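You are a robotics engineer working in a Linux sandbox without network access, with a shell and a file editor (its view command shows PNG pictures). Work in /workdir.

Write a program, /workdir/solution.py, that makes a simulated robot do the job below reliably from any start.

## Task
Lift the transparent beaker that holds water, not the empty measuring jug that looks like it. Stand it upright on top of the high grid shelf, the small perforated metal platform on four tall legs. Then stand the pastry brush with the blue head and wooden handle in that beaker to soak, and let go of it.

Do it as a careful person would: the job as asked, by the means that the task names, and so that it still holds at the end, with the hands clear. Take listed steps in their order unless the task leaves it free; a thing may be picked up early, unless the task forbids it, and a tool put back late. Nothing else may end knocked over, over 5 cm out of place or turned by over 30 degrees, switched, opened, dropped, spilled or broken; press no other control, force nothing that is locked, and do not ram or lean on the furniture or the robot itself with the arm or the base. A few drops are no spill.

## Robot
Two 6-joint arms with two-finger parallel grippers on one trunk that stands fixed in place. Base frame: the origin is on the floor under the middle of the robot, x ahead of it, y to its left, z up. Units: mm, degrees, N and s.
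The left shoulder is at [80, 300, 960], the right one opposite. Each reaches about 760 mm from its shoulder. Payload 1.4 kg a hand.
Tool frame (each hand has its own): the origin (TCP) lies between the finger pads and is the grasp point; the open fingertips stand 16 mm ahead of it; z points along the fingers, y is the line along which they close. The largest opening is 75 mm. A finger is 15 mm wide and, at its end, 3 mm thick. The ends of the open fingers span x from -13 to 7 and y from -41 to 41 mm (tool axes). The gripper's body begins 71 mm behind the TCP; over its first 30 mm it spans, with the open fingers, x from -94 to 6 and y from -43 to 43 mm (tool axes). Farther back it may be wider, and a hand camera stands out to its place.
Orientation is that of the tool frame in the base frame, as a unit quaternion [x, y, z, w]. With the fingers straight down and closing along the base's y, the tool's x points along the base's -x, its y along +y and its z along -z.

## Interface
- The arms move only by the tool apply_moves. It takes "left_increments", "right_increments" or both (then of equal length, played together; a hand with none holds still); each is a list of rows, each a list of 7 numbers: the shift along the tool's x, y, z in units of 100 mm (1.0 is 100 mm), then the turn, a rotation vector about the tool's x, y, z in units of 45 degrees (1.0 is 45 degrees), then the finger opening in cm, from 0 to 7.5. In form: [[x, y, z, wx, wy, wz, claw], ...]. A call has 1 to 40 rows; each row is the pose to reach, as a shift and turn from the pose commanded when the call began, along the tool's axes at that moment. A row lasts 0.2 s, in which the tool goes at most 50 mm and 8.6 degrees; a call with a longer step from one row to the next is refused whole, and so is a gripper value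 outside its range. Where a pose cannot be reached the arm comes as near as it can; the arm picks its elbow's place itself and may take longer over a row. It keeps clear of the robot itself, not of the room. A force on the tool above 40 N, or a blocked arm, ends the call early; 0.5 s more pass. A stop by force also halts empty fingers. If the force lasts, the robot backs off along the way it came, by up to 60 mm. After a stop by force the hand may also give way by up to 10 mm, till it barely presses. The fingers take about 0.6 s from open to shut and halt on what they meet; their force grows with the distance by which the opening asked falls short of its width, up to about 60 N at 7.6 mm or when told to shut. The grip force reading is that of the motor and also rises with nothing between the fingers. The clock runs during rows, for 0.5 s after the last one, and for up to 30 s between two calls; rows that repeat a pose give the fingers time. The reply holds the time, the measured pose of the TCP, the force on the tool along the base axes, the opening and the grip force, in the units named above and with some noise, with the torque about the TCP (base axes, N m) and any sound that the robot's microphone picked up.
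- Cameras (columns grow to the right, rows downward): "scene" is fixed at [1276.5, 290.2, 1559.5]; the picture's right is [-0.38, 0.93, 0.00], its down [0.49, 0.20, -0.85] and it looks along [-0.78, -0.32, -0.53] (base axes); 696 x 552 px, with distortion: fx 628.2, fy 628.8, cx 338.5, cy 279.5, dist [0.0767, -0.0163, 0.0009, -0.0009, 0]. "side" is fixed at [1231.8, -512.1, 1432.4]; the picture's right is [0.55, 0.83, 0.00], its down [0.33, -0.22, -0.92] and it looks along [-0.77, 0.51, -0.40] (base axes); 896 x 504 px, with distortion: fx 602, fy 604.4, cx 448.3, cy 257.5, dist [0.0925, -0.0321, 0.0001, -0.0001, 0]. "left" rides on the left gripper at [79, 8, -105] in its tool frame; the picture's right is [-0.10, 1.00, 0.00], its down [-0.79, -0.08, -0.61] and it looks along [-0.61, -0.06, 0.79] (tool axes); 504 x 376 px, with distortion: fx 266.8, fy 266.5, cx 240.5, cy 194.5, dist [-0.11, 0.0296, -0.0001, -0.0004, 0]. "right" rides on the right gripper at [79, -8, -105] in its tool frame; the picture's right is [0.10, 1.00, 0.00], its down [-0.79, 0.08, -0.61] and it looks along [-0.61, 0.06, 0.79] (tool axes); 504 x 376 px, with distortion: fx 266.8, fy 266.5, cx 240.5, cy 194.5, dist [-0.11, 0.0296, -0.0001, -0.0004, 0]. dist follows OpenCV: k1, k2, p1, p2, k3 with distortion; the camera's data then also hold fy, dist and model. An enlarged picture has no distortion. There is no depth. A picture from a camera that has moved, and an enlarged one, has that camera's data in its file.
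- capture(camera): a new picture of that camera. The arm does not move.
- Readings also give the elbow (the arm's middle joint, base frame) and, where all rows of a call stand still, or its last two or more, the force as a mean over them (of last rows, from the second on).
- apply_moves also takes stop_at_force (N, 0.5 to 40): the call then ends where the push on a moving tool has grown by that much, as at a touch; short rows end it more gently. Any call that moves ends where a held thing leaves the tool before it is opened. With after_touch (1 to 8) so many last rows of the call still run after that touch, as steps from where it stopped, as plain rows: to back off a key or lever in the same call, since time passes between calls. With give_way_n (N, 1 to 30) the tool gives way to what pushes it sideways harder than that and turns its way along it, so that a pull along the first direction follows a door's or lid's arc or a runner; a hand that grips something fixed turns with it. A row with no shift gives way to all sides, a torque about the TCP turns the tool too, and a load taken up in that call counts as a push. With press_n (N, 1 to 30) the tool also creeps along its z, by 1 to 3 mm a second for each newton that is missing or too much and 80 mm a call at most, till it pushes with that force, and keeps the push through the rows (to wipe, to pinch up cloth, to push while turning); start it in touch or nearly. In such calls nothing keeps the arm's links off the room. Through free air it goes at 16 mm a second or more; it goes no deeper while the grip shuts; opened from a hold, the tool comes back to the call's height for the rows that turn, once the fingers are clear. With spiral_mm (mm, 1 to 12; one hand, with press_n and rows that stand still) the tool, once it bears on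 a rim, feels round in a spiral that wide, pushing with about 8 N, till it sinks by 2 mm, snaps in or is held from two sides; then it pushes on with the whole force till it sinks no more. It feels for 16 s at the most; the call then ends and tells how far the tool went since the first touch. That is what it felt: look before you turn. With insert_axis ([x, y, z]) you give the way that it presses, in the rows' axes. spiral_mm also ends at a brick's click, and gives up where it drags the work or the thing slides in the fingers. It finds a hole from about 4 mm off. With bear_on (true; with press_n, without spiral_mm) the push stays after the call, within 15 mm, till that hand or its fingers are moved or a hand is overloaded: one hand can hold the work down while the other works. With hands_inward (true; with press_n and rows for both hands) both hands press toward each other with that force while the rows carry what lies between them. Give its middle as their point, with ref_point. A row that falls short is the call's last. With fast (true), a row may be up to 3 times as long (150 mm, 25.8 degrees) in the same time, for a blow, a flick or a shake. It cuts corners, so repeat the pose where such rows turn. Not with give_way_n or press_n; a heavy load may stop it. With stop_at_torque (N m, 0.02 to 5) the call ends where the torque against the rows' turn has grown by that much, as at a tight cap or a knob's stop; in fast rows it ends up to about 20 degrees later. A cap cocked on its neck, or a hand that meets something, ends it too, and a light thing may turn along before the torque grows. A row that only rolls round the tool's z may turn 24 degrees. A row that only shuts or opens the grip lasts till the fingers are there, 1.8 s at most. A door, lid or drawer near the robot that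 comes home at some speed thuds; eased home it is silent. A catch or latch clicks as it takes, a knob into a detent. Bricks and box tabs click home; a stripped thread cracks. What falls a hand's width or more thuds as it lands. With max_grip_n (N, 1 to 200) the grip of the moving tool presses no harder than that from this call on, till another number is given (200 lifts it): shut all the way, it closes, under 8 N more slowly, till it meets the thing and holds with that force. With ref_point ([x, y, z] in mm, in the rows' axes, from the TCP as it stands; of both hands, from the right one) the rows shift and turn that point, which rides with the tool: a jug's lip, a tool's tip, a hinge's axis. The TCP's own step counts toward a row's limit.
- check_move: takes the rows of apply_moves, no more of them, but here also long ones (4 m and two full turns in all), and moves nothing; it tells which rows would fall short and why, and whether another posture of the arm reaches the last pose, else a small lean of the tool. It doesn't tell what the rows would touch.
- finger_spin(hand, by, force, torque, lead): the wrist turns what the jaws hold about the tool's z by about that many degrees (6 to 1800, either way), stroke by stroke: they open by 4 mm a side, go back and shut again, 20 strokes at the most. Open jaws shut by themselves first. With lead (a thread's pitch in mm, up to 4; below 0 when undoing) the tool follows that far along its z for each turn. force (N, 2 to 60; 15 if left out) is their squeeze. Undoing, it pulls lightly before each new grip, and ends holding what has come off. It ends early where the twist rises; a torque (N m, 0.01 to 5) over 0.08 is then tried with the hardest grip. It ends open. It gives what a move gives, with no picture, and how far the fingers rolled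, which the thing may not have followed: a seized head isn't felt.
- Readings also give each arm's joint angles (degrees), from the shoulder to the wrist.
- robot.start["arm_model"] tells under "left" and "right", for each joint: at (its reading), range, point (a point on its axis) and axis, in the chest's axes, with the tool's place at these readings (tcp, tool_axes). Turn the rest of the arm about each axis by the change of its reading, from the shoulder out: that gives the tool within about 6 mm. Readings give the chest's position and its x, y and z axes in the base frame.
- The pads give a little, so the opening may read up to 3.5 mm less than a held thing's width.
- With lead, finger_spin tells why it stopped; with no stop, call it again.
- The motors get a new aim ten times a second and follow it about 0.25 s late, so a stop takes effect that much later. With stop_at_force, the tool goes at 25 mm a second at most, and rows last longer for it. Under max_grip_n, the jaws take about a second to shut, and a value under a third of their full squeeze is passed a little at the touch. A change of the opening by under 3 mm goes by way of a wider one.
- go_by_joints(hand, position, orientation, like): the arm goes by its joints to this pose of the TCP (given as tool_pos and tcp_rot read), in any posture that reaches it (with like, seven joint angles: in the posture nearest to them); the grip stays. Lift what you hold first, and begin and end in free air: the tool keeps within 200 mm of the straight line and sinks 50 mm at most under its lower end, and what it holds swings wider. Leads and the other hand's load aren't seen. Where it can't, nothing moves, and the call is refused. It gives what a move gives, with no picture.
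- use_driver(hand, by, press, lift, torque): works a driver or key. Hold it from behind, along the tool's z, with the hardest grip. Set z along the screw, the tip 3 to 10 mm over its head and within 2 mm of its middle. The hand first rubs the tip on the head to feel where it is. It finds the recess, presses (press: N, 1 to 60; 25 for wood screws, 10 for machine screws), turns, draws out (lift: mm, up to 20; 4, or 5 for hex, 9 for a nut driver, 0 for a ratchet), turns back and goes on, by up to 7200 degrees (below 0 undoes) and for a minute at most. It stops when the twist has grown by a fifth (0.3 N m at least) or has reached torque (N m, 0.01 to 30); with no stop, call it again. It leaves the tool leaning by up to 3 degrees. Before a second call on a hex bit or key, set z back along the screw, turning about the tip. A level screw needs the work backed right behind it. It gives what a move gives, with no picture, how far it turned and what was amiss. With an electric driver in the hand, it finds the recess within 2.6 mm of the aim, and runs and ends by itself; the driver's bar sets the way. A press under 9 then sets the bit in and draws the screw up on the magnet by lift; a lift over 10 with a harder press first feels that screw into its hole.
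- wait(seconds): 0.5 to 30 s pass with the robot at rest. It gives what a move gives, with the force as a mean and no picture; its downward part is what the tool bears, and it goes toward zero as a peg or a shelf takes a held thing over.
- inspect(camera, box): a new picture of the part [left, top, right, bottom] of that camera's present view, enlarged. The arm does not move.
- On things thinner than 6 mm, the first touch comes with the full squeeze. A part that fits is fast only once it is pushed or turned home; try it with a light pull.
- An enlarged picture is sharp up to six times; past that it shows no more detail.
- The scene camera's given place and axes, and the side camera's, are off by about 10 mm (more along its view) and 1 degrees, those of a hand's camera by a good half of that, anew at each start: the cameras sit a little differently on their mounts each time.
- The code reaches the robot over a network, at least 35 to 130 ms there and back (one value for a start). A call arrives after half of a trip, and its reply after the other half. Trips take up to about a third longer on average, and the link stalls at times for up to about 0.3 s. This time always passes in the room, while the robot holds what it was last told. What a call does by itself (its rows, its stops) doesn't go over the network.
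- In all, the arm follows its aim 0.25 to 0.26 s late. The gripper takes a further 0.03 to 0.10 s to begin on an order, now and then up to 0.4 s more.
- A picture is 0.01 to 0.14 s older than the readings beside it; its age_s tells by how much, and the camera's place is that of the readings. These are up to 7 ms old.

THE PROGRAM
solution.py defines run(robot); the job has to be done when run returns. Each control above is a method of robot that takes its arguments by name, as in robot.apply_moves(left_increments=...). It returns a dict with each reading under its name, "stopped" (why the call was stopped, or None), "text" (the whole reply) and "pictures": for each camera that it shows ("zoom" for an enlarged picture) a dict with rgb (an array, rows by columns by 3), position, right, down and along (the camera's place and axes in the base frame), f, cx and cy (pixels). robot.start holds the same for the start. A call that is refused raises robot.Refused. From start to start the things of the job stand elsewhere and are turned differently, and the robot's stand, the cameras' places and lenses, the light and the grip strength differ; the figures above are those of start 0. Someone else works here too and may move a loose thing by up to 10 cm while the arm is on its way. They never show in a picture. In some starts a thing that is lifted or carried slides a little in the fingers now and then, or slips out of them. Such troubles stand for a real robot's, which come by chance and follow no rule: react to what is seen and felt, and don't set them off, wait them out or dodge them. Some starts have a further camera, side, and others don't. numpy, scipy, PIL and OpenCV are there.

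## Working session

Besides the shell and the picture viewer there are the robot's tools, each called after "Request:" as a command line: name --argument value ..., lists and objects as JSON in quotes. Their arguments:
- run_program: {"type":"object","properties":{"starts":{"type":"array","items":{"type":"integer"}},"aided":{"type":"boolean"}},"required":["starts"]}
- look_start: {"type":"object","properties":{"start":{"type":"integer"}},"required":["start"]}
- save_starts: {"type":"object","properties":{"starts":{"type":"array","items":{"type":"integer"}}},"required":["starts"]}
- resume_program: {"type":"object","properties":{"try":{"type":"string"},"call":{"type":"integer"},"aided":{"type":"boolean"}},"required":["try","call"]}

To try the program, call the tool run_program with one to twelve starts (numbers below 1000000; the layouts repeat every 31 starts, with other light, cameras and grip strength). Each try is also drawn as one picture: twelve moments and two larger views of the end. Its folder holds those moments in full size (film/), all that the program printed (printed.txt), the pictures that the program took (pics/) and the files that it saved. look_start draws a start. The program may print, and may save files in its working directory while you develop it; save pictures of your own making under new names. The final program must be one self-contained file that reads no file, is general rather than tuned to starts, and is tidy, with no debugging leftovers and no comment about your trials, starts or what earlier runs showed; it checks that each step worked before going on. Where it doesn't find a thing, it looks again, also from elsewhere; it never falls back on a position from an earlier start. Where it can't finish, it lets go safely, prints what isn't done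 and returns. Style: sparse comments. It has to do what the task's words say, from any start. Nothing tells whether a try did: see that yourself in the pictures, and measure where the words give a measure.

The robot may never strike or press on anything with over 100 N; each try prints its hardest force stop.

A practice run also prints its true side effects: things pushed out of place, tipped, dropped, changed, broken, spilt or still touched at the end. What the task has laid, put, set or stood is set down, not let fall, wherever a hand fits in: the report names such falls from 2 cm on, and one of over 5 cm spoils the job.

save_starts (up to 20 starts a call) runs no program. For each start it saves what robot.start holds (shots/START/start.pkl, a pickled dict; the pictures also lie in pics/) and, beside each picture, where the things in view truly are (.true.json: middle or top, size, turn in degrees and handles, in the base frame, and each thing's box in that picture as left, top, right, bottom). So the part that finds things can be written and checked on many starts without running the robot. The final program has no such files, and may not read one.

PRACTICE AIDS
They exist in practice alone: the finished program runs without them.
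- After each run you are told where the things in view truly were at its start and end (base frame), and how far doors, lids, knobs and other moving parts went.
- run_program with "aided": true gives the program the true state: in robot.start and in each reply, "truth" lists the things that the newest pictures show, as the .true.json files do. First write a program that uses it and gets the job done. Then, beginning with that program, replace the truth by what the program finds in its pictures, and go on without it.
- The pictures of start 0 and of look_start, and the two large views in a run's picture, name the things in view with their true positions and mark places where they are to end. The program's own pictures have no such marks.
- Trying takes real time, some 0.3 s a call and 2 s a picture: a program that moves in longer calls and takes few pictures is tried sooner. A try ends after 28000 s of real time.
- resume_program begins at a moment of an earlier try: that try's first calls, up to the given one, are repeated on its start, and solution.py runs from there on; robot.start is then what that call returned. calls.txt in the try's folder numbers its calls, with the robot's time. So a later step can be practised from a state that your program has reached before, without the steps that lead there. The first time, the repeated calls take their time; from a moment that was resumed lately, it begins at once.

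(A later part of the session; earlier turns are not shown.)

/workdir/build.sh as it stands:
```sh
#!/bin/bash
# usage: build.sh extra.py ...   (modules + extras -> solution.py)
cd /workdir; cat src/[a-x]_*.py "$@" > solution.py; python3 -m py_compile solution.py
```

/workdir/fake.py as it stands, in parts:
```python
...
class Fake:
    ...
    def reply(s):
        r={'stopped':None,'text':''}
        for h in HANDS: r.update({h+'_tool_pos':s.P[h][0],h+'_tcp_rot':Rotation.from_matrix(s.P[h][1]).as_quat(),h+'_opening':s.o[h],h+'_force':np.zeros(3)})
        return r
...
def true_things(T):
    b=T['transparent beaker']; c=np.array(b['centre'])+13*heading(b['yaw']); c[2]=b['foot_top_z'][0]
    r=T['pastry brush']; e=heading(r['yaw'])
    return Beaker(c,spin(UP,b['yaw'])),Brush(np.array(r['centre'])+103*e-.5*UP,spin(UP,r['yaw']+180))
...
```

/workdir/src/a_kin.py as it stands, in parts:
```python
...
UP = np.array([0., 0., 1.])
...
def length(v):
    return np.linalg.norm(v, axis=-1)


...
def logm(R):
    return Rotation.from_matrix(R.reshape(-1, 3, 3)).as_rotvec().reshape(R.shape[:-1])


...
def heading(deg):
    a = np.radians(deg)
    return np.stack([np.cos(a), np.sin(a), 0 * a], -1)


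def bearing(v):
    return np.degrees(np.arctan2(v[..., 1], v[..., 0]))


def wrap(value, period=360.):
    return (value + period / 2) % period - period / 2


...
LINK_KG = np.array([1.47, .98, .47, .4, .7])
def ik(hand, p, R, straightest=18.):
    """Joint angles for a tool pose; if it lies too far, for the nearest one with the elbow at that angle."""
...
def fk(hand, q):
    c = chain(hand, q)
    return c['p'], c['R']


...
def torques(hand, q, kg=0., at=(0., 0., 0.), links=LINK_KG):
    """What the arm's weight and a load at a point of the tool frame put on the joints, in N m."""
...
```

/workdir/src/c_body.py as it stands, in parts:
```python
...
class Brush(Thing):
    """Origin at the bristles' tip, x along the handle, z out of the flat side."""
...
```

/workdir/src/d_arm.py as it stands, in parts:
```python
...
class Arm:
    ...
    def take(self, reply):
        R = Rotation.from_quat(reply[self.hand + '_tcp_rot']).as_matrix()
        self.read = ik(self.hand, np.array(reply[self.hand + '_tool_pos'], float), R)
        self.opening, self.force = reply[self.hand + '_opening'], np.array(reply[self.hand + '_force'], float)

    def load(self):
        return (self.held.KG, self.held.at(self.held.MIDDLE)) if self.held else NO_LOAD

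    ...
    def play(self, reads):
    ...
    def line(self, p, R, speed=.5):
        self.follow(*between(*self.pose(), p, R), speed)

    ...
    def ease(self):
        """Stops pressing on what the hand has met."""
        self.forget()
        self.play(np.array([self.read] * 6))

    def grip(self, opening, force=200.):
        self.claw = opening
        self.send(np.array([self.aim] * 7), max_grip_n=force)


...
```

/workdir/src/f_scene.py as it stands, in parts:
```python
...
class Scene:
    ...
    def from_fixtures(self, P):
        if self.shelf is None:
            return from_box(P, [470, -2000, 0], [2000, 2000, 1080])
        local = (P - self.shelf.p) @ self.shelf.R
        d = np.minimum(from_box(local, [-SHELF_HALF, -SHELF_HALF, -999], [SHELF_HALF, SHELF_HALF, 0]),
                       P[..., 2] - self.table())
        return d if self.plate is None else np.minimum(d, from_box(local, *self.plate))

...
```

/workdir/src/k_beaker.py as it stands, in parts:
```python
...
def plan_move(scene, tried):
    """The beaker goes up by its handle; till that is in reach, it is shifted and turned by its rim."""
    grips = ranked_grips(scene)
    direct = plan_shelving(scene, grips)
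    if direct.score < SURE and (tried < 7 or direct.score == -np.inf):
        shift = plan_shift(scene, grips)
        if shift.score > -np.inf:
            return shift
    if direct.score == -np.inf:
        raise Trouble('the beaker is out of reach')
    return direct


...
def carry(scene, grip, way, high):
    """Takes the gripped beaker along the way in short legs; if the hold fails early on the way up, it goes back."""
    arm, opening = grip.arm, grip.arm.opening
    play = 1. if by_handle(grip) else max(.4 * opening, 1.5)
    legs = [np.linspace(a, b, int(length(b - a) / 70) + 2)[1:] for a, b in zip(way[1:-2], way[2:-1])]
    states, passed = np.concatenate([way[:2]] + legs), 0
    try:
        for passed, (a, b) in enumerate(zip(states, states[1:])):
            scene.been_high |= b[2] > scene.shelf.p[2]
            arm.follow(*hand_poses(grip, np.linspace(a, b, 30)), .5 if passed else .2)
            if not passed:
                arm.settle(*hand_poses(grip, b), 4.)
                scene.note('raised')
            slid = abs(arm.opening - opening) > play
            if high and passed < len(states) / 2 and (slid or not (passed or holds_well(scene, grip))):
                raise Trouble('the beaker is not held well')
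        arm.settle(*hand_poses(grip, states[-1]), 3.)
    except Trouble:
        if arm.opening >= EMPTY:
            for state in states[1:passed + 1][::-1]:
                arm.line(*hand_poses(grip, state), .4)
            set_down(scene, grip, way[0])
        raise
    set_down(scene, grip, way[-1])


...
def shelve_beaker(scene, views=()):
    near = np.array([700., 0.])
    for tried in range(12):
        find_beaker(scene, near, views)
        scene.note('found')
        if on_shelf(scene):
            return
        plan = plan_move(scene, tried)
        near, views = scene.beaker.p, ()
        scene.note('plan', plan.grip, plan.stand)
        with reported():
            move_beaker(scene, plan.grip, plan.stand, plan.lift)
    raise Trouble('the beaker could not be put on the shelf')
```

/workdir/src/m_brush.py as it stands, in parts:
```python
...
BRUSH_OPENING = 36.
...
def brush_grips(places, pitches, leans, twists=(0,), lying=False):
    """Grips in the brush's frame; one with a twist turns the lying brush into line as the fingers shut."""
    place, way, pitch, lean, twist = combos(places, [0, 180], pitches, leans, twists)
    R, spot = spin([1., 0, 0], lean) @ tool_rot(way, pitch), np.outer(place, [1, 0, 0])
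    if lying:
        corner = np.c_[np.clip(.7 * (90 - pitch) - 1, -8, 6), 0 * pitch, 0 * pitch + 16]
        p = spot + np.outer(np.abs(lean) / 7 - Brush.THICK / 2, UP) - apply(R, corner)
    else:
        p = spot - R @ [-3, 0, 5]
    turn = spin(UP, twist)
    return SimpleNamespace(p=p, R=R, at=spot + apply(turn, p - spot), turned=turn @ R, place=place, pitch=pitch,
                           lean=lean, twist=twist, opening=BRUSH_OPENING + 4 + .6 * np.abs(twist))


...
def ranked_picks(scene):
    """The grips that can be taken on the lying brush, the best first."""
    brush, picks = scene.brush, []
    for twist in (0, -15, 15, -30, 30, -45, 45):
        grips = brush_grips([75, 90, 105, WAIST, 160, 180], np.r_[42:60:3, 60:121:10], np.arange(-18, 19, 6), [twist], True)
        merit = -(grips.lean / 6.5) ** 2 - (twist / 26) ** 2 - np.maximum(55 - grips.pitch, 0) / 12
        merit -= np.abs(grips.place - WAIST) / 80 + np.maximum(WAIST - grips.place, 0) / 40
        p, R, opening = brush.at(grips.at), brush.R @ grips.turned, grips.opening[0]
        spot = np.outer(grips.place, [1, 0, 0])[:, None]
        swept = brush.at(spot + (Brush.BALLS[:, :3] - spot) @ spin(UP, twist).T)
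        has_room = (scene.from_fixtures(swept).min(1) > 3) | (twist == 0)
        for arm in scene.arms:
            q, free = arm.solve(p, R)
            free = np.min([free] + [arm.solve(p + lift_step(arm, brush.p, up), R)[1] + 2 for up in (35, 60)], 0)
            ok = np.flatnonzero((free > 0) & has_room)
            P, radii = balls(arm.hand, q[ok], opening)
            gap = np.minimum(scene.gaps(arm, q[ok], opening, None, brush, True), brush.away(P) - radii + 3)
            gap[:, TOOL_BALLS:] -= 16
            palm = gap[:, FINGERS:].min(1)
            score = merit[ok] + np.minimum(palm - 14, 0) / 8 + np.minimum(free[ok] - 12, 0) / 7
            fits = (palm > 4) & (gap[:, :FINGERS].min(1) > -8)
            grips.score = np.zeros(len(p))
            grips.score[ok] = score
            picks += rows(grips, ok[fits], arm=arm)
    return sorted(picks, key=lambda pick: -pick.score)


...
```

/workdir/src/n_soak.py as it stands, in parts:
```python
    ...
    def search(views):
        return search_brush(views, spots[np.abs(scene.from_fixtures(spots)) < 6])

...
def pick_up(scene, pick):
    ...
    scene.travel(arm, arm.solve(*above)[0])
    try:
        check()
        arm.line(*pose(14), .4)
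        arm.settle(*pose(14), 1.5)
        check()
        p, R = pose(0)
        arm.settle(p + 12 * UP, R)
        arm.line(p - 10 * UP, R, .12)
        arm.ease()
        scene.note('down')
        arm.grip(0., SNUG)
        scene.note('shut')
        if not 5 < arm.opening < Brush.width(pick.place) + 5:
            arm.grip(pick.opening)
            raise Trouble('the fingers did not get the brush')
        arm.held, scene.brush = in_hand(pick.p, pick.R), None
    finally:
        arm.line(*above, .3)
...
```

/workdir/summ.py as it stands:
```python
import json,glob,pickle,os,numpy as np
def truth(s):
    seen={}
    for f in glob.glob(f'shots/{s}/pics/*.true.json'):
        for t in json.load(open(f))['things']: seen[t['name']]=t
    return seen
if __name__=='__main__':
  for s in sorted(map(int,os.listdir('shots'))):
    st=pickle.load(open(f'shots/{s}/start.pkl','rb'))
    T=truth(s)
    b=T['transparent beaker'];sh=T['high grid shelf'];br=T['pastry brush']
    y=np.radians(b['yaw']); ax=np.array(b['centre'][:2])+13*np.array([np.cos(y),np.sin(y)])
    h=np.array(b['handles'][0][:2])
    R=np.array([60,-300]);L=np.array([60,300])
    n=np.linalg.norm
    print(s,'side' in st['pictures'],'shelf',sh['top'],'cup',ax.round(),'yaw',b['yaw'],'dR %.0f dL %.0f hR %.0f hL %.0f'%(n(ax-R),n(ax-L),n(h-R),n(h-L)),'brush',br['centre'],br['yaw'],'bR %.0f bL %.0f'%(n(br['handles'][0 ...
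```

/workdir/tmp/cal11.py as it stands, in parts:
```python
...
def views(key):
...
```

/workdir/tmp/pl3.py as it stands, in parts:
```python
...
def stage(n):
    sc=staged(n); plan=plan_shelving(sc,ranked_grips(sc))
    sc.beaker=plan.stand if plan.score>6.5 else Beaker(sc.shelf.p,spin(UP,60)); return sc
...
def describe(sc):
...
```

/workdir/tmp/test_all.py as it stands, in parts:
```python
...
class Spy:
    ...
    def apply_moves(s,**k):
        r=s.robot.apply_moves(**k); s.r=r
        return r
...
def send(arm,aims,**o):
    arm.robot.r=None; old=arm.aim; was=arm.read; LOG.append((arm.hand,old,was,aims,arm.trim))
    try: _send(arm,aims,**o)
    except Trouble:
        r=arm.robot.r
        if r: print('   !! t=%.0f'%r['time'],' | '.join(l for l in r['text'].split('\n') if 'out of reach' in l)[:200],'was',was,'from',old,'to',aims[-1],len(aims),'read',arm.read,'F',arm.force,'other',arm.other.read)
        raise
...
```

View /workdir/runs/040_start33/film.png

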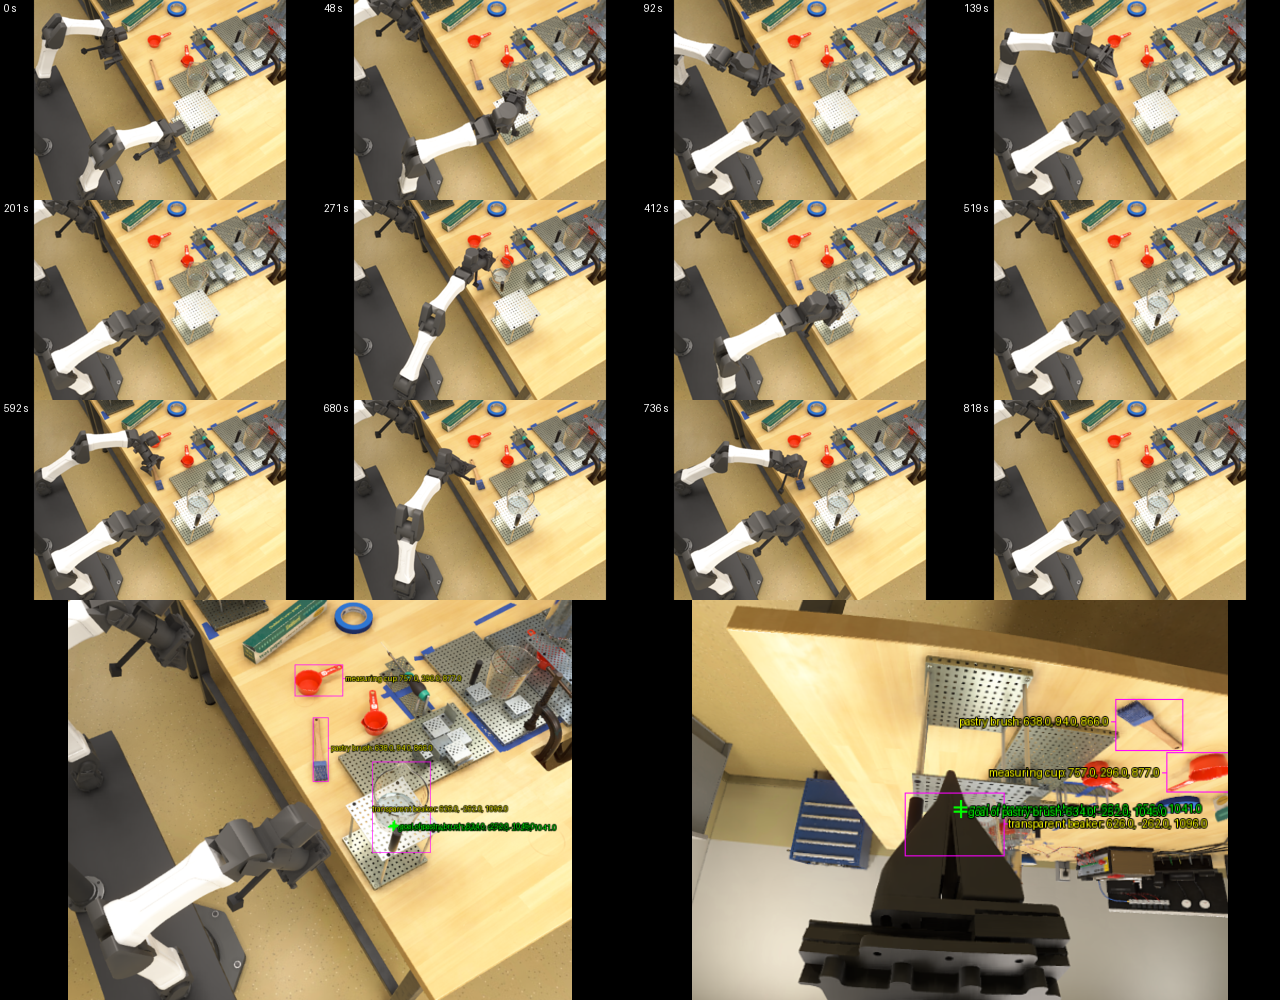

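```bash
cd /workdir && cat > tmp/q10.py <<'E'
import sys,pickle; sys.path.insert(0,'.')
exec(open('src/a_kin.py').read())
np.set_printoptions(suppress=True,linewidth=220,precision=1)
for run in sys.argv[1:]:
    d=pickle.load(open(f'runs/{run}/views.pkl','rb')); L=d['log']
    print(run)
    for i,(hand,old,was,aims,trim) in enumerate(L[:-1]):
        nxt=next((l for l in L[i+1:] if l[0]==hand),None)
        if nxt is None: continue
        p,R=fk(hand,nxt[2]); a,_=fk(hand,aims[-1])
        if hand=='left' and p[2]<905: print(i,len(aims),'aim',a,'read',p,'dq',aims[-1]-nxt[2],'trim',trim)
E
python tmp/q10.py 040_start33 040_start39 | cut -c1-200 | head -60
```

```text
040_start33
126 13 aim [610.7 105.  896.7] read [609.9 107.  901.4] dq [-0.1  0.6  0.  -0.6 -0.2  0. ] trim [0. 0. 0. 0. 0. 0.]
127 5 aim [614.  106.9 904. ] read [613.  106.7 902.3] dq [ 0.1 -0.1  0.  -0.3 -0.  -0.3] trim [ 0.1 -0.1 -0.1 -0.2  0.  -0.1]
128 5 aim [609.7 109.6 909.5] read [608.2 109.1 901.4] dq [ 0.  -0.8 -0.2 -0.   0.3 -0.3] trim [ 0.1 -0.3  0.1  0.   0.1 -0.2]
130 5 aim [610.7 107.4 897.9] read [612.1 108.3 903.5] dq [-0.   0.8 -0.4  0.5 -0.4  0.2] trim [ 0.1  0.2 -0.4  0.3 -0.   0.1]
131 5 aim [612.9 104.2 896.4] read [613.4 105.5 898.8] dq [-0.1  0.2  0.1 -0.2  0.1 -0.3] trim [ 0.1  0.1 -0.1  0.1 -0.1 -0.1]
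132 5 aim [612.7 105.8 910.3] read [611.7 106.6 902. ] dq [-0.2 -0.9  0.1 -0.2  0.4 -0.2] trim [ 0.1 -0.4  0.1  0.1  0.  -0. ]
134 5 aim [609.5 106.9 889.9] read [611.1 106.6 895.1] dq [-0.   0.5 -0.   0.3  0.   0. ] trim [ 0.1 -0.1  0.8 -0.   0.2 -0.1]
135 5 aim [612.1 107.  905.5] read [609.9 107.9 901.5] dq [ 0.   0.1 -0.7  0.1 -0.2  0.1] trim [ 0.2 -0.2 -0.2  0.6 -0.2  0.2]
136 21 aim [611.4 107.1 887.1] read [611.  106.1 892.3] dq [ 0.1  0.6 -0.1 -0.1  0.1  0.2] trim [ 0.2 -0.2 -0.2  0.6 -0.2  0.2]
137 24 aim [611.3 107.1 874.6] read [612.1 105.3 891.7] dq [-0.   1.1  1.5 -1.5  0.6  0.2] trim [ 0.2 -0.2 -0.2  0.6 -0.2  0.2]
138 6 aim [612.1 105.3 891.7] read [612.9 105.3 895.8] dq [-0.1  0.2  0.4 -0.2  0.2  0. ] trim [0. 0. 0. 0. 0. 0.]
139 7 aim [612.1 105.3 891.7] read [613.4 103.8 898.8] dq [-0.   0.5  0.3  0.   0.5 -0. ] trim [0. 0. 0. 0. 0. 0.]
140 7 aim [612.1 105.3 891.7] read [612.9 104.9 899.2] dq [-0.   0.4  0.7 -0.6  0.2  0. ] trim [0. 0. 0. 0. 0. 0.]
155 14 aim [614.5  77.3 899.2] read [613.7  78.  902.7] dq [-0.1  0.7 -0.6  0.1  0.4 -0.1] trim [0. 0. 0. 0. 0. 0.]
156 5 aim [612.   81.4 897.5] read [610.4  80.4 900.3] dq [ 0.   0.8 -0.9  0.3  0.4  0.3] trim [ 0.1  0.  -0.1  0.4  0.1  0.1]
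158 5 aim [613.1  81.  904.7] read [612.5  80.1 899.9] dq [-0.  -0.8  0.8 -0.8  0.4  0.5] trim [ 0.1 -0.1  0.2 -0.1  0.1  0.2]
159 5 aim [613.7  80.6 909.6] read [612.3  79.8 899.1] dq [-0.  -1.2  0.4 -0.5  0.5  0.5] trim [ 0.1 -0.4  0.4 -0.4  0.1  0.3]
160 5 aim [614.7  80.8 915.9] read [613.8  79.6 904.4] dq [ 0.  -1.2  0.1  0.   0.4  0.3] trim [ 0.1 -0.5  0.1 -0.1  0.2  0.2]
162 5 aim [617.9  81.6 897.7] read [617.5  79.7 904. ] dq [ 0.2  1.1 -0.9  0.7  0.   0.3] trim [ 0.1  0.1 -0.4  0.1  0.1  0.3]
163 5 aim [617.   79.3 896.5] read [618.7  77.3 901.9] dq [ 0.   0.5 -0.   0.6  0.4 -0.4] trim [-0.   0.3 -0.5  0.2  0.2  0.1]
164 5 aim [615.   81.8 906. ] read [614.4  80.6 896.7] dq [ 0.1 -1.3  0.7 -0.4  0.3 -0.5] trim [ 0.  -0.1  0.2  0.2  0.3 -0.1]
165 5 aim [618.5  78.3 911.2] read [617.2  78.5 901.7] dq [ 0.1 -1.   0.2 -0.3 -0.2 -0.1] trim [ 0.  -0.5  0.3 -0.4  0.  -0.2]
166 25 aim [617.   78.7 875.5] read [619.2  78.4 893.5] dq [ 0.1  1.2  1.3 -1.2 -0.5 -0.3] trim [ 0.  -0.5  0.3 -0.4  0.  -0.2]
167 6 aim [619.2  78.4 893.5] read [618.6  78.6 894.9] dq [ 0.1  0.4 -0.6  0.4 -0.4 -0. ] trim [0. 0. 0. 0. 0. 0.]
168 7 aim [619.2  78.4 893.5] read [620.6  79.5 898.8] dq [ 0.1  0.4 -0.   0.2 -0.9 -0. ] trim [0. 0. 0. 0. 0. 0.]
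169 7 aim [619.2  78.4 893.5] read [619.8  78.  898.1] dq [ 0.1  0.4 -0.1  0.2 -0.4  0. ] trim [0. 0. 0. 0. 0. 0.]
040_start39
462 18 aim [587.3 125.1 877.4] read [588.2 124.9 887.7] dq [-0.   0.9  0.4 -0.5  0.1 -0.3] trim [0. 0. 0. 0. 0. 0.]
463 5 aim [588.3 128.1 876.3] read [589.1 127.  884.2] dq [ 0.1  0.8  0.3 -0.2 -0.2  0.2] trim [ 0.1  0.2  0.  -0.1 -0.1  0. ]
464 5 aim [587.4 126.3 883.5] read [587.2 126.8 882.4] dq [ 0.   0.3 -0.7  0.5 -0.3  0.1] trim [ 0.1  0.1 -0.1  0.1 -0.2  0.3]
465 5 aim [589.3 125.5 888.1] read [589.3 126.  887.3] dq [-0.   0.  -0.2  0.1  0.  -0.2] trim [ 0.1  0.1 -0.7  0.2 -0.1 -0. ]
466 5 aim [590.4 126.  891.4] read [589.8 125.8 888.2] dq [-0.1 -0.7  0.6 -0.5  0.4 -0.1] trim [ 0.1 -0.1 -0.  -0.2 -0.   0. ]
467 5 aim [588.6 126.6 885.2] read [588.7 126.3 886.5] dq [-0.  -0.1  0.5 -0.4  0.2  0. ] trim [ 0.1 -0.   0.2 -0.1  0.1  0.1]
468 19 aim [589.9 122.7 878.8] read [590.2 124.7 883.4] dq [-0.1  1.3 -1.4  0.8 -0.4  0.3] trim [ 0.1 -0.   0.2 -0.1  0.1  0.1]
469 5 aim [591.1 123.2 878.9] read [591.9 124.3 883.2] dq [ 0.   1.  -0.9  0.7 -0.7  0.5] trim [ 0.1  0.5 -0.8  0.3 -0.1  0.1]
470 33 aim [593.4 122.7 865.8] read [594.9 123.  878.9] dq [-0.2  0.6  1.4 -1.2  0.5  0.3] trim [ 0.1  0.5 -0.8  0.3 -0.1  0.1]
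471 6 aim [594.9 123.  878.9] read [595.5 123.3 879.8] dq [-0.   0.3 -0.5  0.6  0.   0.3] trim [0. 0. 0. 0. 0. 0.]
472 7 aim [594.9 123.  878.9] read [594.1 123.4 880.8] dq [-0.  -0.4  1.2 -1.3  0.  -0.1] trim [0. 0. 0. 0. 0. 0.]
488 14 aim [576.8 132.2 883.2] read [576.9 135.2 889. ] dq [-0.2  1.1 -0.7  0.2 -0.3  0.4] trim [0. 0. 0. 0. 0. 0.]
489 9 aim [580.2 132.5 882.1] read [581.4 133.4 886. ] dq [-0.1  1.  -1.1  0.9 -0.   0.1] trim [0. 0. 0. 0. 0. 0.]
490 19 aim [582.3 132.1 881.1] read [582.9 133.5 877.5] dq [-0.2 -0.1 -0.6  0.7 -0.   0.1] trim [0. 0. 0. 0. 0. 0.]
491 22 aim [582.4 132.  869.2] read [583.3 133.  875.9] dq [-0.2  0.6  0.3 -0.3  0.2  0.2] trim [0. 0. 0. 0. 0. 0.]
492 6 aim [583.3 133.  875.9] read [585.9 133.5 878.9] dq [-0.1 -0.1  0.7 -0.1 -0.1  0. ] trim [0. 0. 0. 0. 0. 0.]
493 7 aim [583.3 133.  875.9] read [583.9 133.5 877.3] dq [-0.  -0.1  0.5 -0.3 -0.1  0.1] trim [0. 0. 0. 0. 0. 0.]
```

```bash
cd /workdir && cat > tmp/t_res.py <<'E'

def run(robot):
    np.set_printoptions(suppress=True,precision=1,linewidth=200)
    def show(r): print(r['time'],r['right_tool_pos'],r['right_joint angles'],r['right_force'],r['right_opening'],r['stopped'])
    r=robot.start; show(r)
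    q=ik('right',np.array(r['right_tool_pos']),Rotation.from_quat(r['right_tcp_rot']).as_matrix())
    st=-np.array([0,.66,.66,3.8,3.8,3.8])*torques('right',q,.35,(70,-45,35),0*LINK_KG)
    print(q,st)
    aim=q
    def go(a,b,n=10):
        nonlocal aim
        aims=q+np.linspace(a,b,n); aims=np.r_[aims,aims[-1:],aims[-1:]]
        (p0,R0),(p,R)=fk('right',aim),fk('right',aims)
        r=robot.apply_moves(right_increments=np.c_[(p-p0)@R0/100,logm(R0.T@R)/(np.pi/4),np.zeros(len(p))].tolist()); aim=aims[-1]
        print((p[-1]-r['right_tool_pos']),end=' '); show(r)
        return r['stopped']
    last=0*st
    for d in ([0,.68,-.38,0,0,0],[0,.68,-1,0,0,0],[0,.68,-1.6,0,0,0],[0,.68,-2.2,0,0,0],[0,.68,-2.8,0,0,0],[0,-.68,-2.2,-.4,0,0],[0,-1.5,-2.2,-.4,0,0],[0,-3,-2.2,-.4,0,0]):
        if go(last,st+d): break
        last=st+d
E
cat src/a_kin.py tmp/t_res.py > solution.py; sed -n 172,182p runs/032_start39/calls.txt | cut -c1-150
```

```text
172 390.8 s wait
173 390.9 s capture
174 393.0 s apply_moves
175 393.1 s check_move
176 394.7 s apply_moves
177 396.9 s apply_moves
178 397.0 s check_move
179 399.9 s apply_moves
180 402.0 s apply_moves
181 402.1 s check_move
182 407.1 s apply_moves
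```

Request:
resume_program --try "032_start39" --call 177 --aided true

```text
start 39: the program ran to its end; ended at 421 s after 8 calls; force stops 0; side effects: beaker is still touched; picture: runs/043_start39/film.png
truly, at the start (base frame, mm): transparent beaker middle [733.0, -25.0, 928.0], turned 173.0 degrees; high grid shelf top [631.0, -202.0, 1041.0], turned 0.0 degrees; pastry brush middle [592.0, 96.0, 866.0], turned -86.0 degrees; beaker top [720.0, -23.0, 877.0], turned 173.0 degrees; measuring cup middle [757.0, 346.0, 877.0], turned 0.0 degrees; measuring cup middle [821.0, 158.0, 875.0], turned 63.0 degrees
truly, at the end (base frame, mm): transparent beaker middle [743.0, -16.0, 963.0], turned 175.0 degrees; high grid shelf top [631.0, -202.0, 1041.0], turned 0.0 degrees; pastry brush middle [592.0, 96.0, 866.0], turned -86.0 degrees; beaker top [733.0, -12.0, 911.0], turned 175.0 degrees; measuring cup middle [828.0, 163.0, 882.0], turned 63.0 degrees; measuring cup middle [821.0, 158.0, 875.0], turned 63.0 degrees; screwdriver middle [958.0, 225.0, 928.0], turned 0.0 degrees; measuring cup middle [757.0, 346.0, 877.0], turned 0.0 degrees
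396.9 [672.8, 29.8, 1010.2] [26.3, 48.7, 0.0, 64.5, -13.8, 80.3, -6.3] [-3.2, -1.9, 0.8] 5.8 None
[ 26.4  48.6  64.7 -13.9   9.7  -6.3] [-0.  -1.6 -1.2 -3.4 -0.  -0.7]
[ 4.5  2.1 33.8] 399.9 [674.0, 29.8, 1014.1] [26.3, 48.8, 0.0, 63.8, -13.4, 80.3, -6.6] [-3.4, -2.5, -0.9] 5.3 None
[ 4.3  2.  37.8] 402.9 [675.1, 30.3, 1015.4] [26.3, 49.0, 0.0, 63.4, -13.5, 80.2, -6.6] [-5.6, -3.7, -3.5] 5.3 None
[ 4.1  1.7 40. ] 405.9 [676.0, 31.0, 1018.3] [26.3, 49.2, 0.0, 62.7, -13.1, 80.0, -6.6] [-7.9, -4.5, -3.4] 5.3 None
[ 3.9  1.1 39. ] 408.8 [677.0, 32.0, 1024.4] [26.3, 49.2, 0.0, 62.0, -13.3, 79.8, -6.6] [-2.5, -1.6, -2.3] 5.2 None
[ 4.   0.4 39.9] 411.8 [677.5, 33.0, 1028.6] [26.4, 49.2, 0.0, 61.4, -13.2, 79.9, -6.6] [-4.8, -2.6, -3.3] 5.2 None
[ 0.6 -1.4 49.9] 414.8 [678.2, 33.4, 1031.4] [26.4, 49.2, 0.0, 61.2, -13.5, 79.9, -6.6] [5.5, 2.5, -1.7] 5.2 None
[-1.1 -1.9 57.2] 417.8 [678.2, 33.1, 1033.8] [26.3, 49.0, 0.0, 61.1, -13.4, 79.9, -6.6] [7.5, 3.4, -2.6] 5.2 None
[-2.6 -2.6 59.9] 420.8 [676.5, 32.2, 1048.9] [26.4, 47.7, 0.0, 61.2, -13.4, 79.9, -6.7] [6.5, 1.6, -4.3] 5.2 None
```

```bash
cd /workdir && cp -r src src_bak_0930 && python - <<'E'
import re
def sub(f,a,b):
    s=open(f).read(); assert s.count(a)==1,(f,a,s.count(a)); open(f,'w').write(s.replace(a,b))
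sub('src/n_soak.py',"""        arm.line(p - 10 * UP, R, .12)
        arm.ease()
""","""        arm.line(p - 11 * UP, R, .12)
""")
sub('src/m_brush.py',"for twist in (0, -15, 15, -30, 30, -45, 45):","for twist in range(-60, 61, 15):")
sub('src/m_brush.py',"opening=BRUSH_OPENING + 4 + .6 * np.abs(twist))","opening=np.interp(np.abs(twist), [0, 58], [40, 75]))")
sub('src/m_brush.py',"merit = -(grips.lean / 6.5) ** 2 - (twist / 26) ** 2","merit = -(grips.lean * grips.opening / 260) ** 2 - (twist / 26) ** 2")
sub('src/d_arm.py',"""    def grip(self, opening, force=200.):""","""    def lift_off(self):
        \"\"\"Takes up a standing load by the elbow alone, while friction helps the shoulder to hold it.\"\"\"
        self.way, self.trim = np.array([0., 1, -1, 0, 0, 0]), np.array([0, 0, -1.8, 0, 0, 0])
        self.play(np.array([self.want] * 12))

    def grip(self, opening, force=200.):""")
sub('src/d_arm.py',"""        self.opening, self.force = reply[self.hand + '_opening'], np.array(reply[self.hand + '_force'], float)""","""        self.opening = reply[self.hand + '_opening']""")
sub('src/k_beaker.py',"""    try:
        for passed, (a, b) in enumerate(zip(states, states[1:])):""","""    try:
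        arm.lift_off()
        for passed, (a, b) in enumerate(zip(states, states[1:])):""")
sub('src/k_beaker.py',"tried < 7","tried < 10")
sub('src/k_beaker.py',"for tried in range(12):","for tried in range(15):")
sub('tmp/test_all.py',"'F',arm.force,","'F',r[arm.hand+'_force'],")
E
grep -n "force" src/*.py tmp/test_all.py | grep -v "^src/kin\|mv0" ; cat fake.py | head -60; ./build.sh && time python tmp/pl3.py 2>&1 | cut -c1-150
```

```text
src/d_arm.py:158:    def grip(self, opening, force=200.):
src/d_arm.py:160:        self.send(np.array([self.aim] * 7), max_grip_n=force)
src/m_brush.py:9:SNUG = 25.  # the grip force for the brush
tmp/test_all.py:23:        if r: print('   !! t=%.0f'%r['time'],' | '.join(l for l in r['text'].split('\n') if 'out of reach' in l)[:200],'was',was,'from',old,'to',aims[-1],len(aims),'read',arm.read,'F',r[arm.hand+'_force'],'other',arm.other.read)
"""Kinematic stand-in for offline planning checks."""
import sys,time,glob,pickle,copy; sys.path.insert(0,'/workdir')
from dev import *
from summ import truth
exec(''.join(open(f).read() for f in sorted(glob.glob('/workdir/src/[a-x]_*.py'))))
GIVE=GIVE*0; DRAG=DRAG*0
np.set_printoptions(suppress=True,linewidth=220,precision=1)
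class Fake:
    class Refused(Exception): pass
    def __init__(s,n):
        s.start=pickle.load(open(f'/workdir/shots/{n}/start.pkl','rb')); s.t=0; s.calls=0
        s.P={h:(np.array(s.start[h+'_tool_pos']),Rotation.from_quat(s.start[h+'_tcp_rot']).as_matrix()) for h in HANDS}; s.o={h:75. for h in HANDS}
    def reply(s):
        r={'stopped':None,'text':''}
        for h in HANDS: r.update({h+'_tool_pos':s.P[h][0],h+'_tcp_rot':Rotation.from_matrix(s.P[h][1]).as_quat(),h+'_opening':s.o[h],h+'_force':np.zeros(3)})
        return r
    def apply_moves(s,**k):
        for h in HANDS:
            if h+'_increments' in k:
                r=np.array(k[h+'_increments']); assert len(r)<=40; d=np.diff(np.r_[np.zeros((1,6)),r[:,:6]],axis=0)
                assert length(d[:,:3]).max()<.5 and length(d[:,3:]).max()*45<8.6,(length(d[:,:3]).max(),length(d[:,3:]).max()*45)
                p,R=s.P[h]; s.P[h]=p+R@r[-1,:3]*100,R@rotv(r[-1,3:6]*np.pi/4); s.o[h]=r[-1,6]*10; s.t+=.2*len(r)+.5; s.calls+=1
        return s.reply()
    def check_move(s,**k): return {'text':''}
    def wait(s,seconds): s.t+=seconds; return s.reply()
def true_things(T):
    b=T['transparent beaker']; c=np.array(b['centre'])+13*heading(b['yaw']); c[2]=b['foot_top_z'][0]
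    r=T['pastry brush']; e=heading(r['yaw'])
    return Beaker(c,spin(UP,b['yaw'])),Brush(np.array(r['centre'])+103*e-.5*UP,spin(UP,r['yaw']+180))
def staged(n,cls=None):
    sc=(cls or Scene)(Fake(n)); T=truth(n)
    sc.shelf=Thing(T['high grid shelf']['top'],np.eye(3)); sc.plate=np.array([36.5,100,-999.]),np.array([300,295,-168.])
    sc.beaker,sc.brush=true_things(T)
    for a in sc.arms:
        a.known=True; a.follow(*fk(a.hand,np.linspace(a.joints(),[0,-5,80,70,0,0],30)))
    return sc
0 [568. -30.] 82 left at 122.0 phi 129 lean 0 twist 30 score -1.7 cup 186 hand -0.8 [ 574.7  -14.6 1011.8] take 179 phi 95 dip -0.0 t 1.6
1 [518.  99.] 101 left at 122.0 phi 123 lean 0 twist 0 score 0.0 cup 156 hand -0.6 [ 562.8  105.2 1079. ] take 165 phi 95 dip -0.0 t 1.7
2 [620. 103.] 76 left at 122.0 phi 48 lean 0 twist -45 score -3.6 cup 129 hand -0.4 [ 616.8   76.3 1044.9] take 165 phi 95 dip -0.0 t 1.1
3 [553. 108.] 99 left at 160.0 phi 100 lean -6 twist -15 score -2.2 cup 142 DIRECT -0.0 t 0.8
4 [576. 167.] -77 left at 122.0 phi 54 lean 0 twist 0 score -0.1 cup 148 hand -0.9 [ 585.8  148.  1033.9] take 165 phi 95 dip -0.0 t 1.2
5 [547. 101.] -97 left at 122.0 phi 57 lean 0 twist 15 score -0.3 cup 130 hand -0.7 [ 552.7  108.5 1054.1] take 179 phi 95 dip -0.0 t 1.6
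6 [590.  22.] 104 left at 122.0 phi 126 lean 0 twist 15 score -0.4 cup 181 hand -0.9 [ 591.    56.6 1002.6] take 181 phi 110 dip -0.0 t 1.6
7 [554.  94.] 84 left at 160.0 phi 100 lean -6 twist 0 score -2.0 cup 133 DIRECT -0.0 t 0.9
8 [592.  96.] 94 left at 122.0 phi 126 lean 0 twist 15 score -0.4 cup 155 hand -0.6 [ 608.   120.4 1026.3] take 164 phi 80 dip -0.1 t 1.0
9 [601. 216.] -41 left at 122.0 phi 57 lean 0 twist 0 score 0.0 cup 86 hand -0.7 [ 556.7  247.5 1024.1] take 165 phi 95 dip -0.0 t 1.5
10 [523. -32.] -77 left at 122.0 phi 54 lean 0 twist 0 score -0.1 cup 198 hand -0.7 [ 543.4  -20.7 1026.4] take 165 phi 95 dip -0.0 t 2.0
11 [591. 183.] 9 left at 122.0 phi 57 lean 0 twist 0 score 0.0 cup 100 hand -0.7 [ 582.5  153.1 1025.8] take 179 phi 95 dip -0.0 t 1.5
12 [617. 230.] -105 left at 122.0 phi 126 lean 0 twist -30 score -1.4 cup 85 hand -0.5 [ 594.9  260.5 1047.7] take 179 phi 95 dip -0.0 t 1.2
13 [579. 176.] 101 left at 160.0 phi 100 lean 0 twist 0 score -2.2 cup 76 DIRECT -0.3 t 0.8
14 [588. -45.] -93 left at 122.0 phi 45 lean 0 twist 30 score -2.5 cup 193 hand -0.8 [ 606.3  -30.5 1037.8] take 165 phi 95 dip -0.0 t 1.8
15 [527.  50.] -82 left at 122.0 phi 57 lean 0 twist 0 score 0.0 cup 182 hand -0.8 [ 573.2   83.2 1015.9] take 179 phi 95 dip -0.0 t 1.9
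16 [520.  28.] 90 left at 122.0 phi 123 lean 0 twist 0 score 0.0 cup 151 hand -0.7 [ 550.2  -39.1 1025.7] take 168 phi 125 dip -0.0 t 2.0
17 [523. 141.] -86 left at 160.0 phi 70 lean 0 twist 15 score -0.9 cup 171 DIRECT -1.2 t 1.0
18 [598.  31.] -84 left at 122.0 phi 45 lean 0 twist 15 score -1.2 cup 170 hand -0.5 [ 623.4   66.3 1044.9] take 165 phi 95 dip -0.0 t 1.6
19 [565.  90.] 166 left at 122.0 phi 123 lean 0 twist 0 score 0.0 cup 154 hand -0.5 [ 583.7   77.8 1079. ] take 165 phi 95 dip -0.0 t 1.6
20 [585. 101.] -147 left at 122.0 phi 123 lean 0 twist 0 score 0.0 cup 132 hand -0.4 [ 591.   141.7 1026.3] take 164 phi 80 dip -0.1 t 1.6
21 [516.  57.] -92 left at 122.0 phi 57 lean 0 twist 0 score 0.0 cup 155 hand -0.8 [ 560.6   98.9 1054.1] take 179 phi 95 dip -0.0 t 2.2
22 [580.  77.] -102 left at 122.0 phi 54 lean 0 twist 30 score -1.4 cup 173 hand -0.6 [ 597.7  103.1 1044.9] take 165 phi 95 dip -0.0 t 1.9
23 [628.  95.] 6 left at 122.0 phi 48 lean 0 twist 0 score -0.6 cup 126 hand -0.4 [ 608.2   88.7 1044.9] take 165 phi 95 dip -0.0 t 1.2
24 [595.  32.] -89 left at 105.0 phi 42 lean 6 twist 0 score -3.9 cup 118 hand -0.5 [ 575.8   24.  1037.8] take 165 phi 95 dip -0.1 t 2.0
25 [519.  39.] 95 left at 122.0 phi 123 lean 0 twist 0 score 0.0 cup 183 hand -0.8 [ 546.1  -31.5 1025.7] take 168 phi 125 dip -0.0 t 2.1
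26 [535.  12.] 108 left at 122.0 phi 123 lean 0 twist 0 score 0.0 cup 187 hand -0.9 [ 562.5   64.3 1023.6] take 168 phi 125 dip -0.0 t 2.2
27 [526. -14.] -107 left at 122.0 phi 51 lean 0 twist 15 score -0.9 cup 181 hand -0.6 [ 540.   -14.9 1026.4] take 165 phi 95 dip -0.0 t 2.2
28 [567. 183.] 77 left at 122.0 phi 60 lean 0 twist -15 score -0.8 cup 183 hand -1.5 [ 599.4  227.5 1029.5] take 167 phi 110 dip -0.0 t 1.7
29 [582. 187.] -104 left at 122.0 phi 123 lean 0 twist -30 score -1.3 cup 114 hand -0.3 [ 587.9  199.1 1032.1] take 165 phi 95 dip -0.1 t 1.3
30 [520.  46.] -82 left at 122.0 phi 57 lean 0 twist 0 score 0.0 cup 189 hand -0.9 [ 572.4   84.3 1015.9] take 179 phi 95 dip -0.0 t 2.0
real	1m3.151s
user	1m2.089s
sys	0m1.155s
```

```bash
cd /workdir && cat > tmp/q11.py <<'E'
import sys; sys.path.insert(0,'.')
from fake import *
import re
for f in sorted(glob.glob('runs/0[234]*/printed.txt')):
    n=int(f.split('start')[1].split('/')[0])%31; b,r=true_things(truth(n)); t=open(f).read()
    m=re.search(r'foundb \[([^\]]*)\] (-?\d+)',t); out=''
    if m:
        p=np.array(m[1].split(),float); d=(p-r.at([103,0,0]))[:2]
        if length(d)>8: out+=' brush %s -> %s turn %.0f'%(r.at([103,0,0])[:2],d,wrap(float(m[2])-bearing(r.R[:,0])))
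    ms=re.findall(r'found seen \[([^\]]*)\] (-?\d+)',t)
    for m in ms[:2]:
        p=np.array(m[0].split(),float); d=(p-b.p)[:2]
        if length(d)>8 and p[2]<900 and (m is ms[0] or 'no longer' in t.split('found seen')[1]): out+=' beaker %s -> %s turn %.0f'%(b.p[:2],d,wrap(float(m[1])-bearing(b.R[:,0]))); break
    if out: print(f[5:-12],out)
E
python tmp/q11.py
```

```text
020_start22  brush [580.  77.] -> [10.6 61.9] turn -2
026_start24  brush [595.  32.] -> [-48.2  71.4] turn 0
028_start18  brush [598.  31.] -> [-8.4  3.5] turn -5
028_start21  brush [516.  57.] -> [-18.8  23.3] turn -2
```

```bash
cd /workdir && cat > tmp/pl4.py <<'E'
import sys; sys.path.insert(0,'.'); sys.path.insert(0,'tmp')
from pl3 import *
rng=np.random.default_rng(1)
for n in (0,2,6,8,12,14,18,22,23,24,29,9):
    sc=stage(n); b=sc.brush
    for a in (0,-45,45):
        sc.brush=Brush(b.p+70*heading(a),b.R)
        if sc.from_fixtures(sc.brush.at(Brush.BALLS[:,:3])).min()<3: continue
        print(n,a,sc.brush.at([103,0,0])[:2],round(bearing(sc.brush.R[:,0])),end=' '); describe(sc)
E
python tmp/pl4.py | cut -c1-110; grep -h -B3 -A3 "no longer" runs/0[34]*/printed.txt | grep -E "found|no longer" | cut -c1-120 | head -40
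```

```text
0 0 [638. -30.] 82 left at 105.0 phi 138 lean -18 twist 15 score -15.0 cup 143 hand -0.6 [ 619.6    5.8 1052.2
0 45 [617.5  19.5] 82 left at 90.0 phi 138 lean 0 twist 30 score -4.6 cup 139 hand -0.6 [ 590.4   48.3 1077.2]
2 45 [669.5 152.5] 76 left at 122.0 phi 42 lean 0 twist -45 score -5.6 cup 86 hand -0.7 [ 645.1   67.3 1033.9]
8 -45 [641.5  46.5] 94 left at 122.0 phi 129 lean -18 twist 0 score -8.2 cup 131 hand -0.9 [ 644.1  109.1 1092
8 45 [641.5 145.5] 94 left at 122.0 phi 123 lean 0 twist 60 score -5.3 cup 109 hand -0.6 [ 598.8  162.1 1065.3
12 45 [666.5 279.5] -105 left at 122.0 phi 135 lean 0 twist -30 score -2.7 cup 47 hand -0.7 [ 631.5  269.  101
14 45 [637.5   4.5] -93 left at 90.0 phi 42 lean 12 twist 15 score -8.5 cup 126 hand -0.4 [ 647.3   26.6 1044.
18 -45 [647.5 -18.5] -84 left at 75.0 phi 42 lean 18 twist 0 score -11.2 cup 136 hand -0.7 [ 635.    51.2 1082
18 45 [647.5  80.5] -84 left at 75.0 phi 42 lean 12 twist 0 score -7.9 cup 91 hand -0.5 [ 666.   135.9 1048.7]
22 0 [650.  77.] -102 left at 75.0 phi 135 lean 0 twist -60 score -8.0 cup 130 hand -0.4 [ 614.2  148.5 1066.7
22 -45 [629.5  27.5] -102 left at 122.0 phi 42 lean 6 twist 30 score -5.0 cup 149 hand -0.4 [ 619.7   51.9 103
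22 45 [629.5 126.5] -102 left at 122.0 phi 42 lean 0 twist 30 score -3.4 cup 120 hand -0.6 [659.8 154.2 979.2]
23 0 [698.  95.] 6 left at 90.0 phi 45 lean 0 twist -15 score -2.9 cup 83 hand -0.6 [ 629.2   57.3 1044.9] tak
23 45 [677.5 144.5] 6 left at 122.0 phi 45 lean 0 twist -15 score -1.2 cup 80 hand -0.4 [ 657.4  132.7 1025.8]
29 45 [631.5 236.5] -104 left at 122.0 phi 132 lean 0 twist -30 score -1.9 cup 80 hand -0.5 [ 598.5  257.1 104
9 0 [671. 216.] -41 left at 122.0 phi 45 lean 0 twist 0 score -0.8 cup 25 hand -0.7 [ 590.   215.4 1024.1] tak
9 45 [650.5 265.5] -41 left at 122.0 phi 54 lean 0 twist 15 score -0.5 cup 61 hand -0.8 [ 573.7  241.6 1048.7]
    foundb [516.9  26.4 865.7] 90 views 23 err [-2.  3. -0.] axis 0 
the brush is no longer where it was seen
    foundb [527.6 -59.4 869.1] 90 views 27 err [-3.  4.  3.] axis 2 
the brush is no longer where it was seen
    foundb [560.1  42.7 862.9] 108 views 40 err [ 0. -1. -3.] axis 2 
the beaker is no longer where it was seen
    found seen [651.8 -17.8 877. ] 131 views 24 true [650.0, -19.0, 877.0] 129.0 0 
the brush is no longer where it was seen
    foundb [542.  135.5 871.1] -88 views 54 err [-0. -5.  5.] axis 7 
```

```bash
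cd /workdir && ./build.sh tmp/dev_common.py tmp/test_all.py
```

```text
(no output)
```

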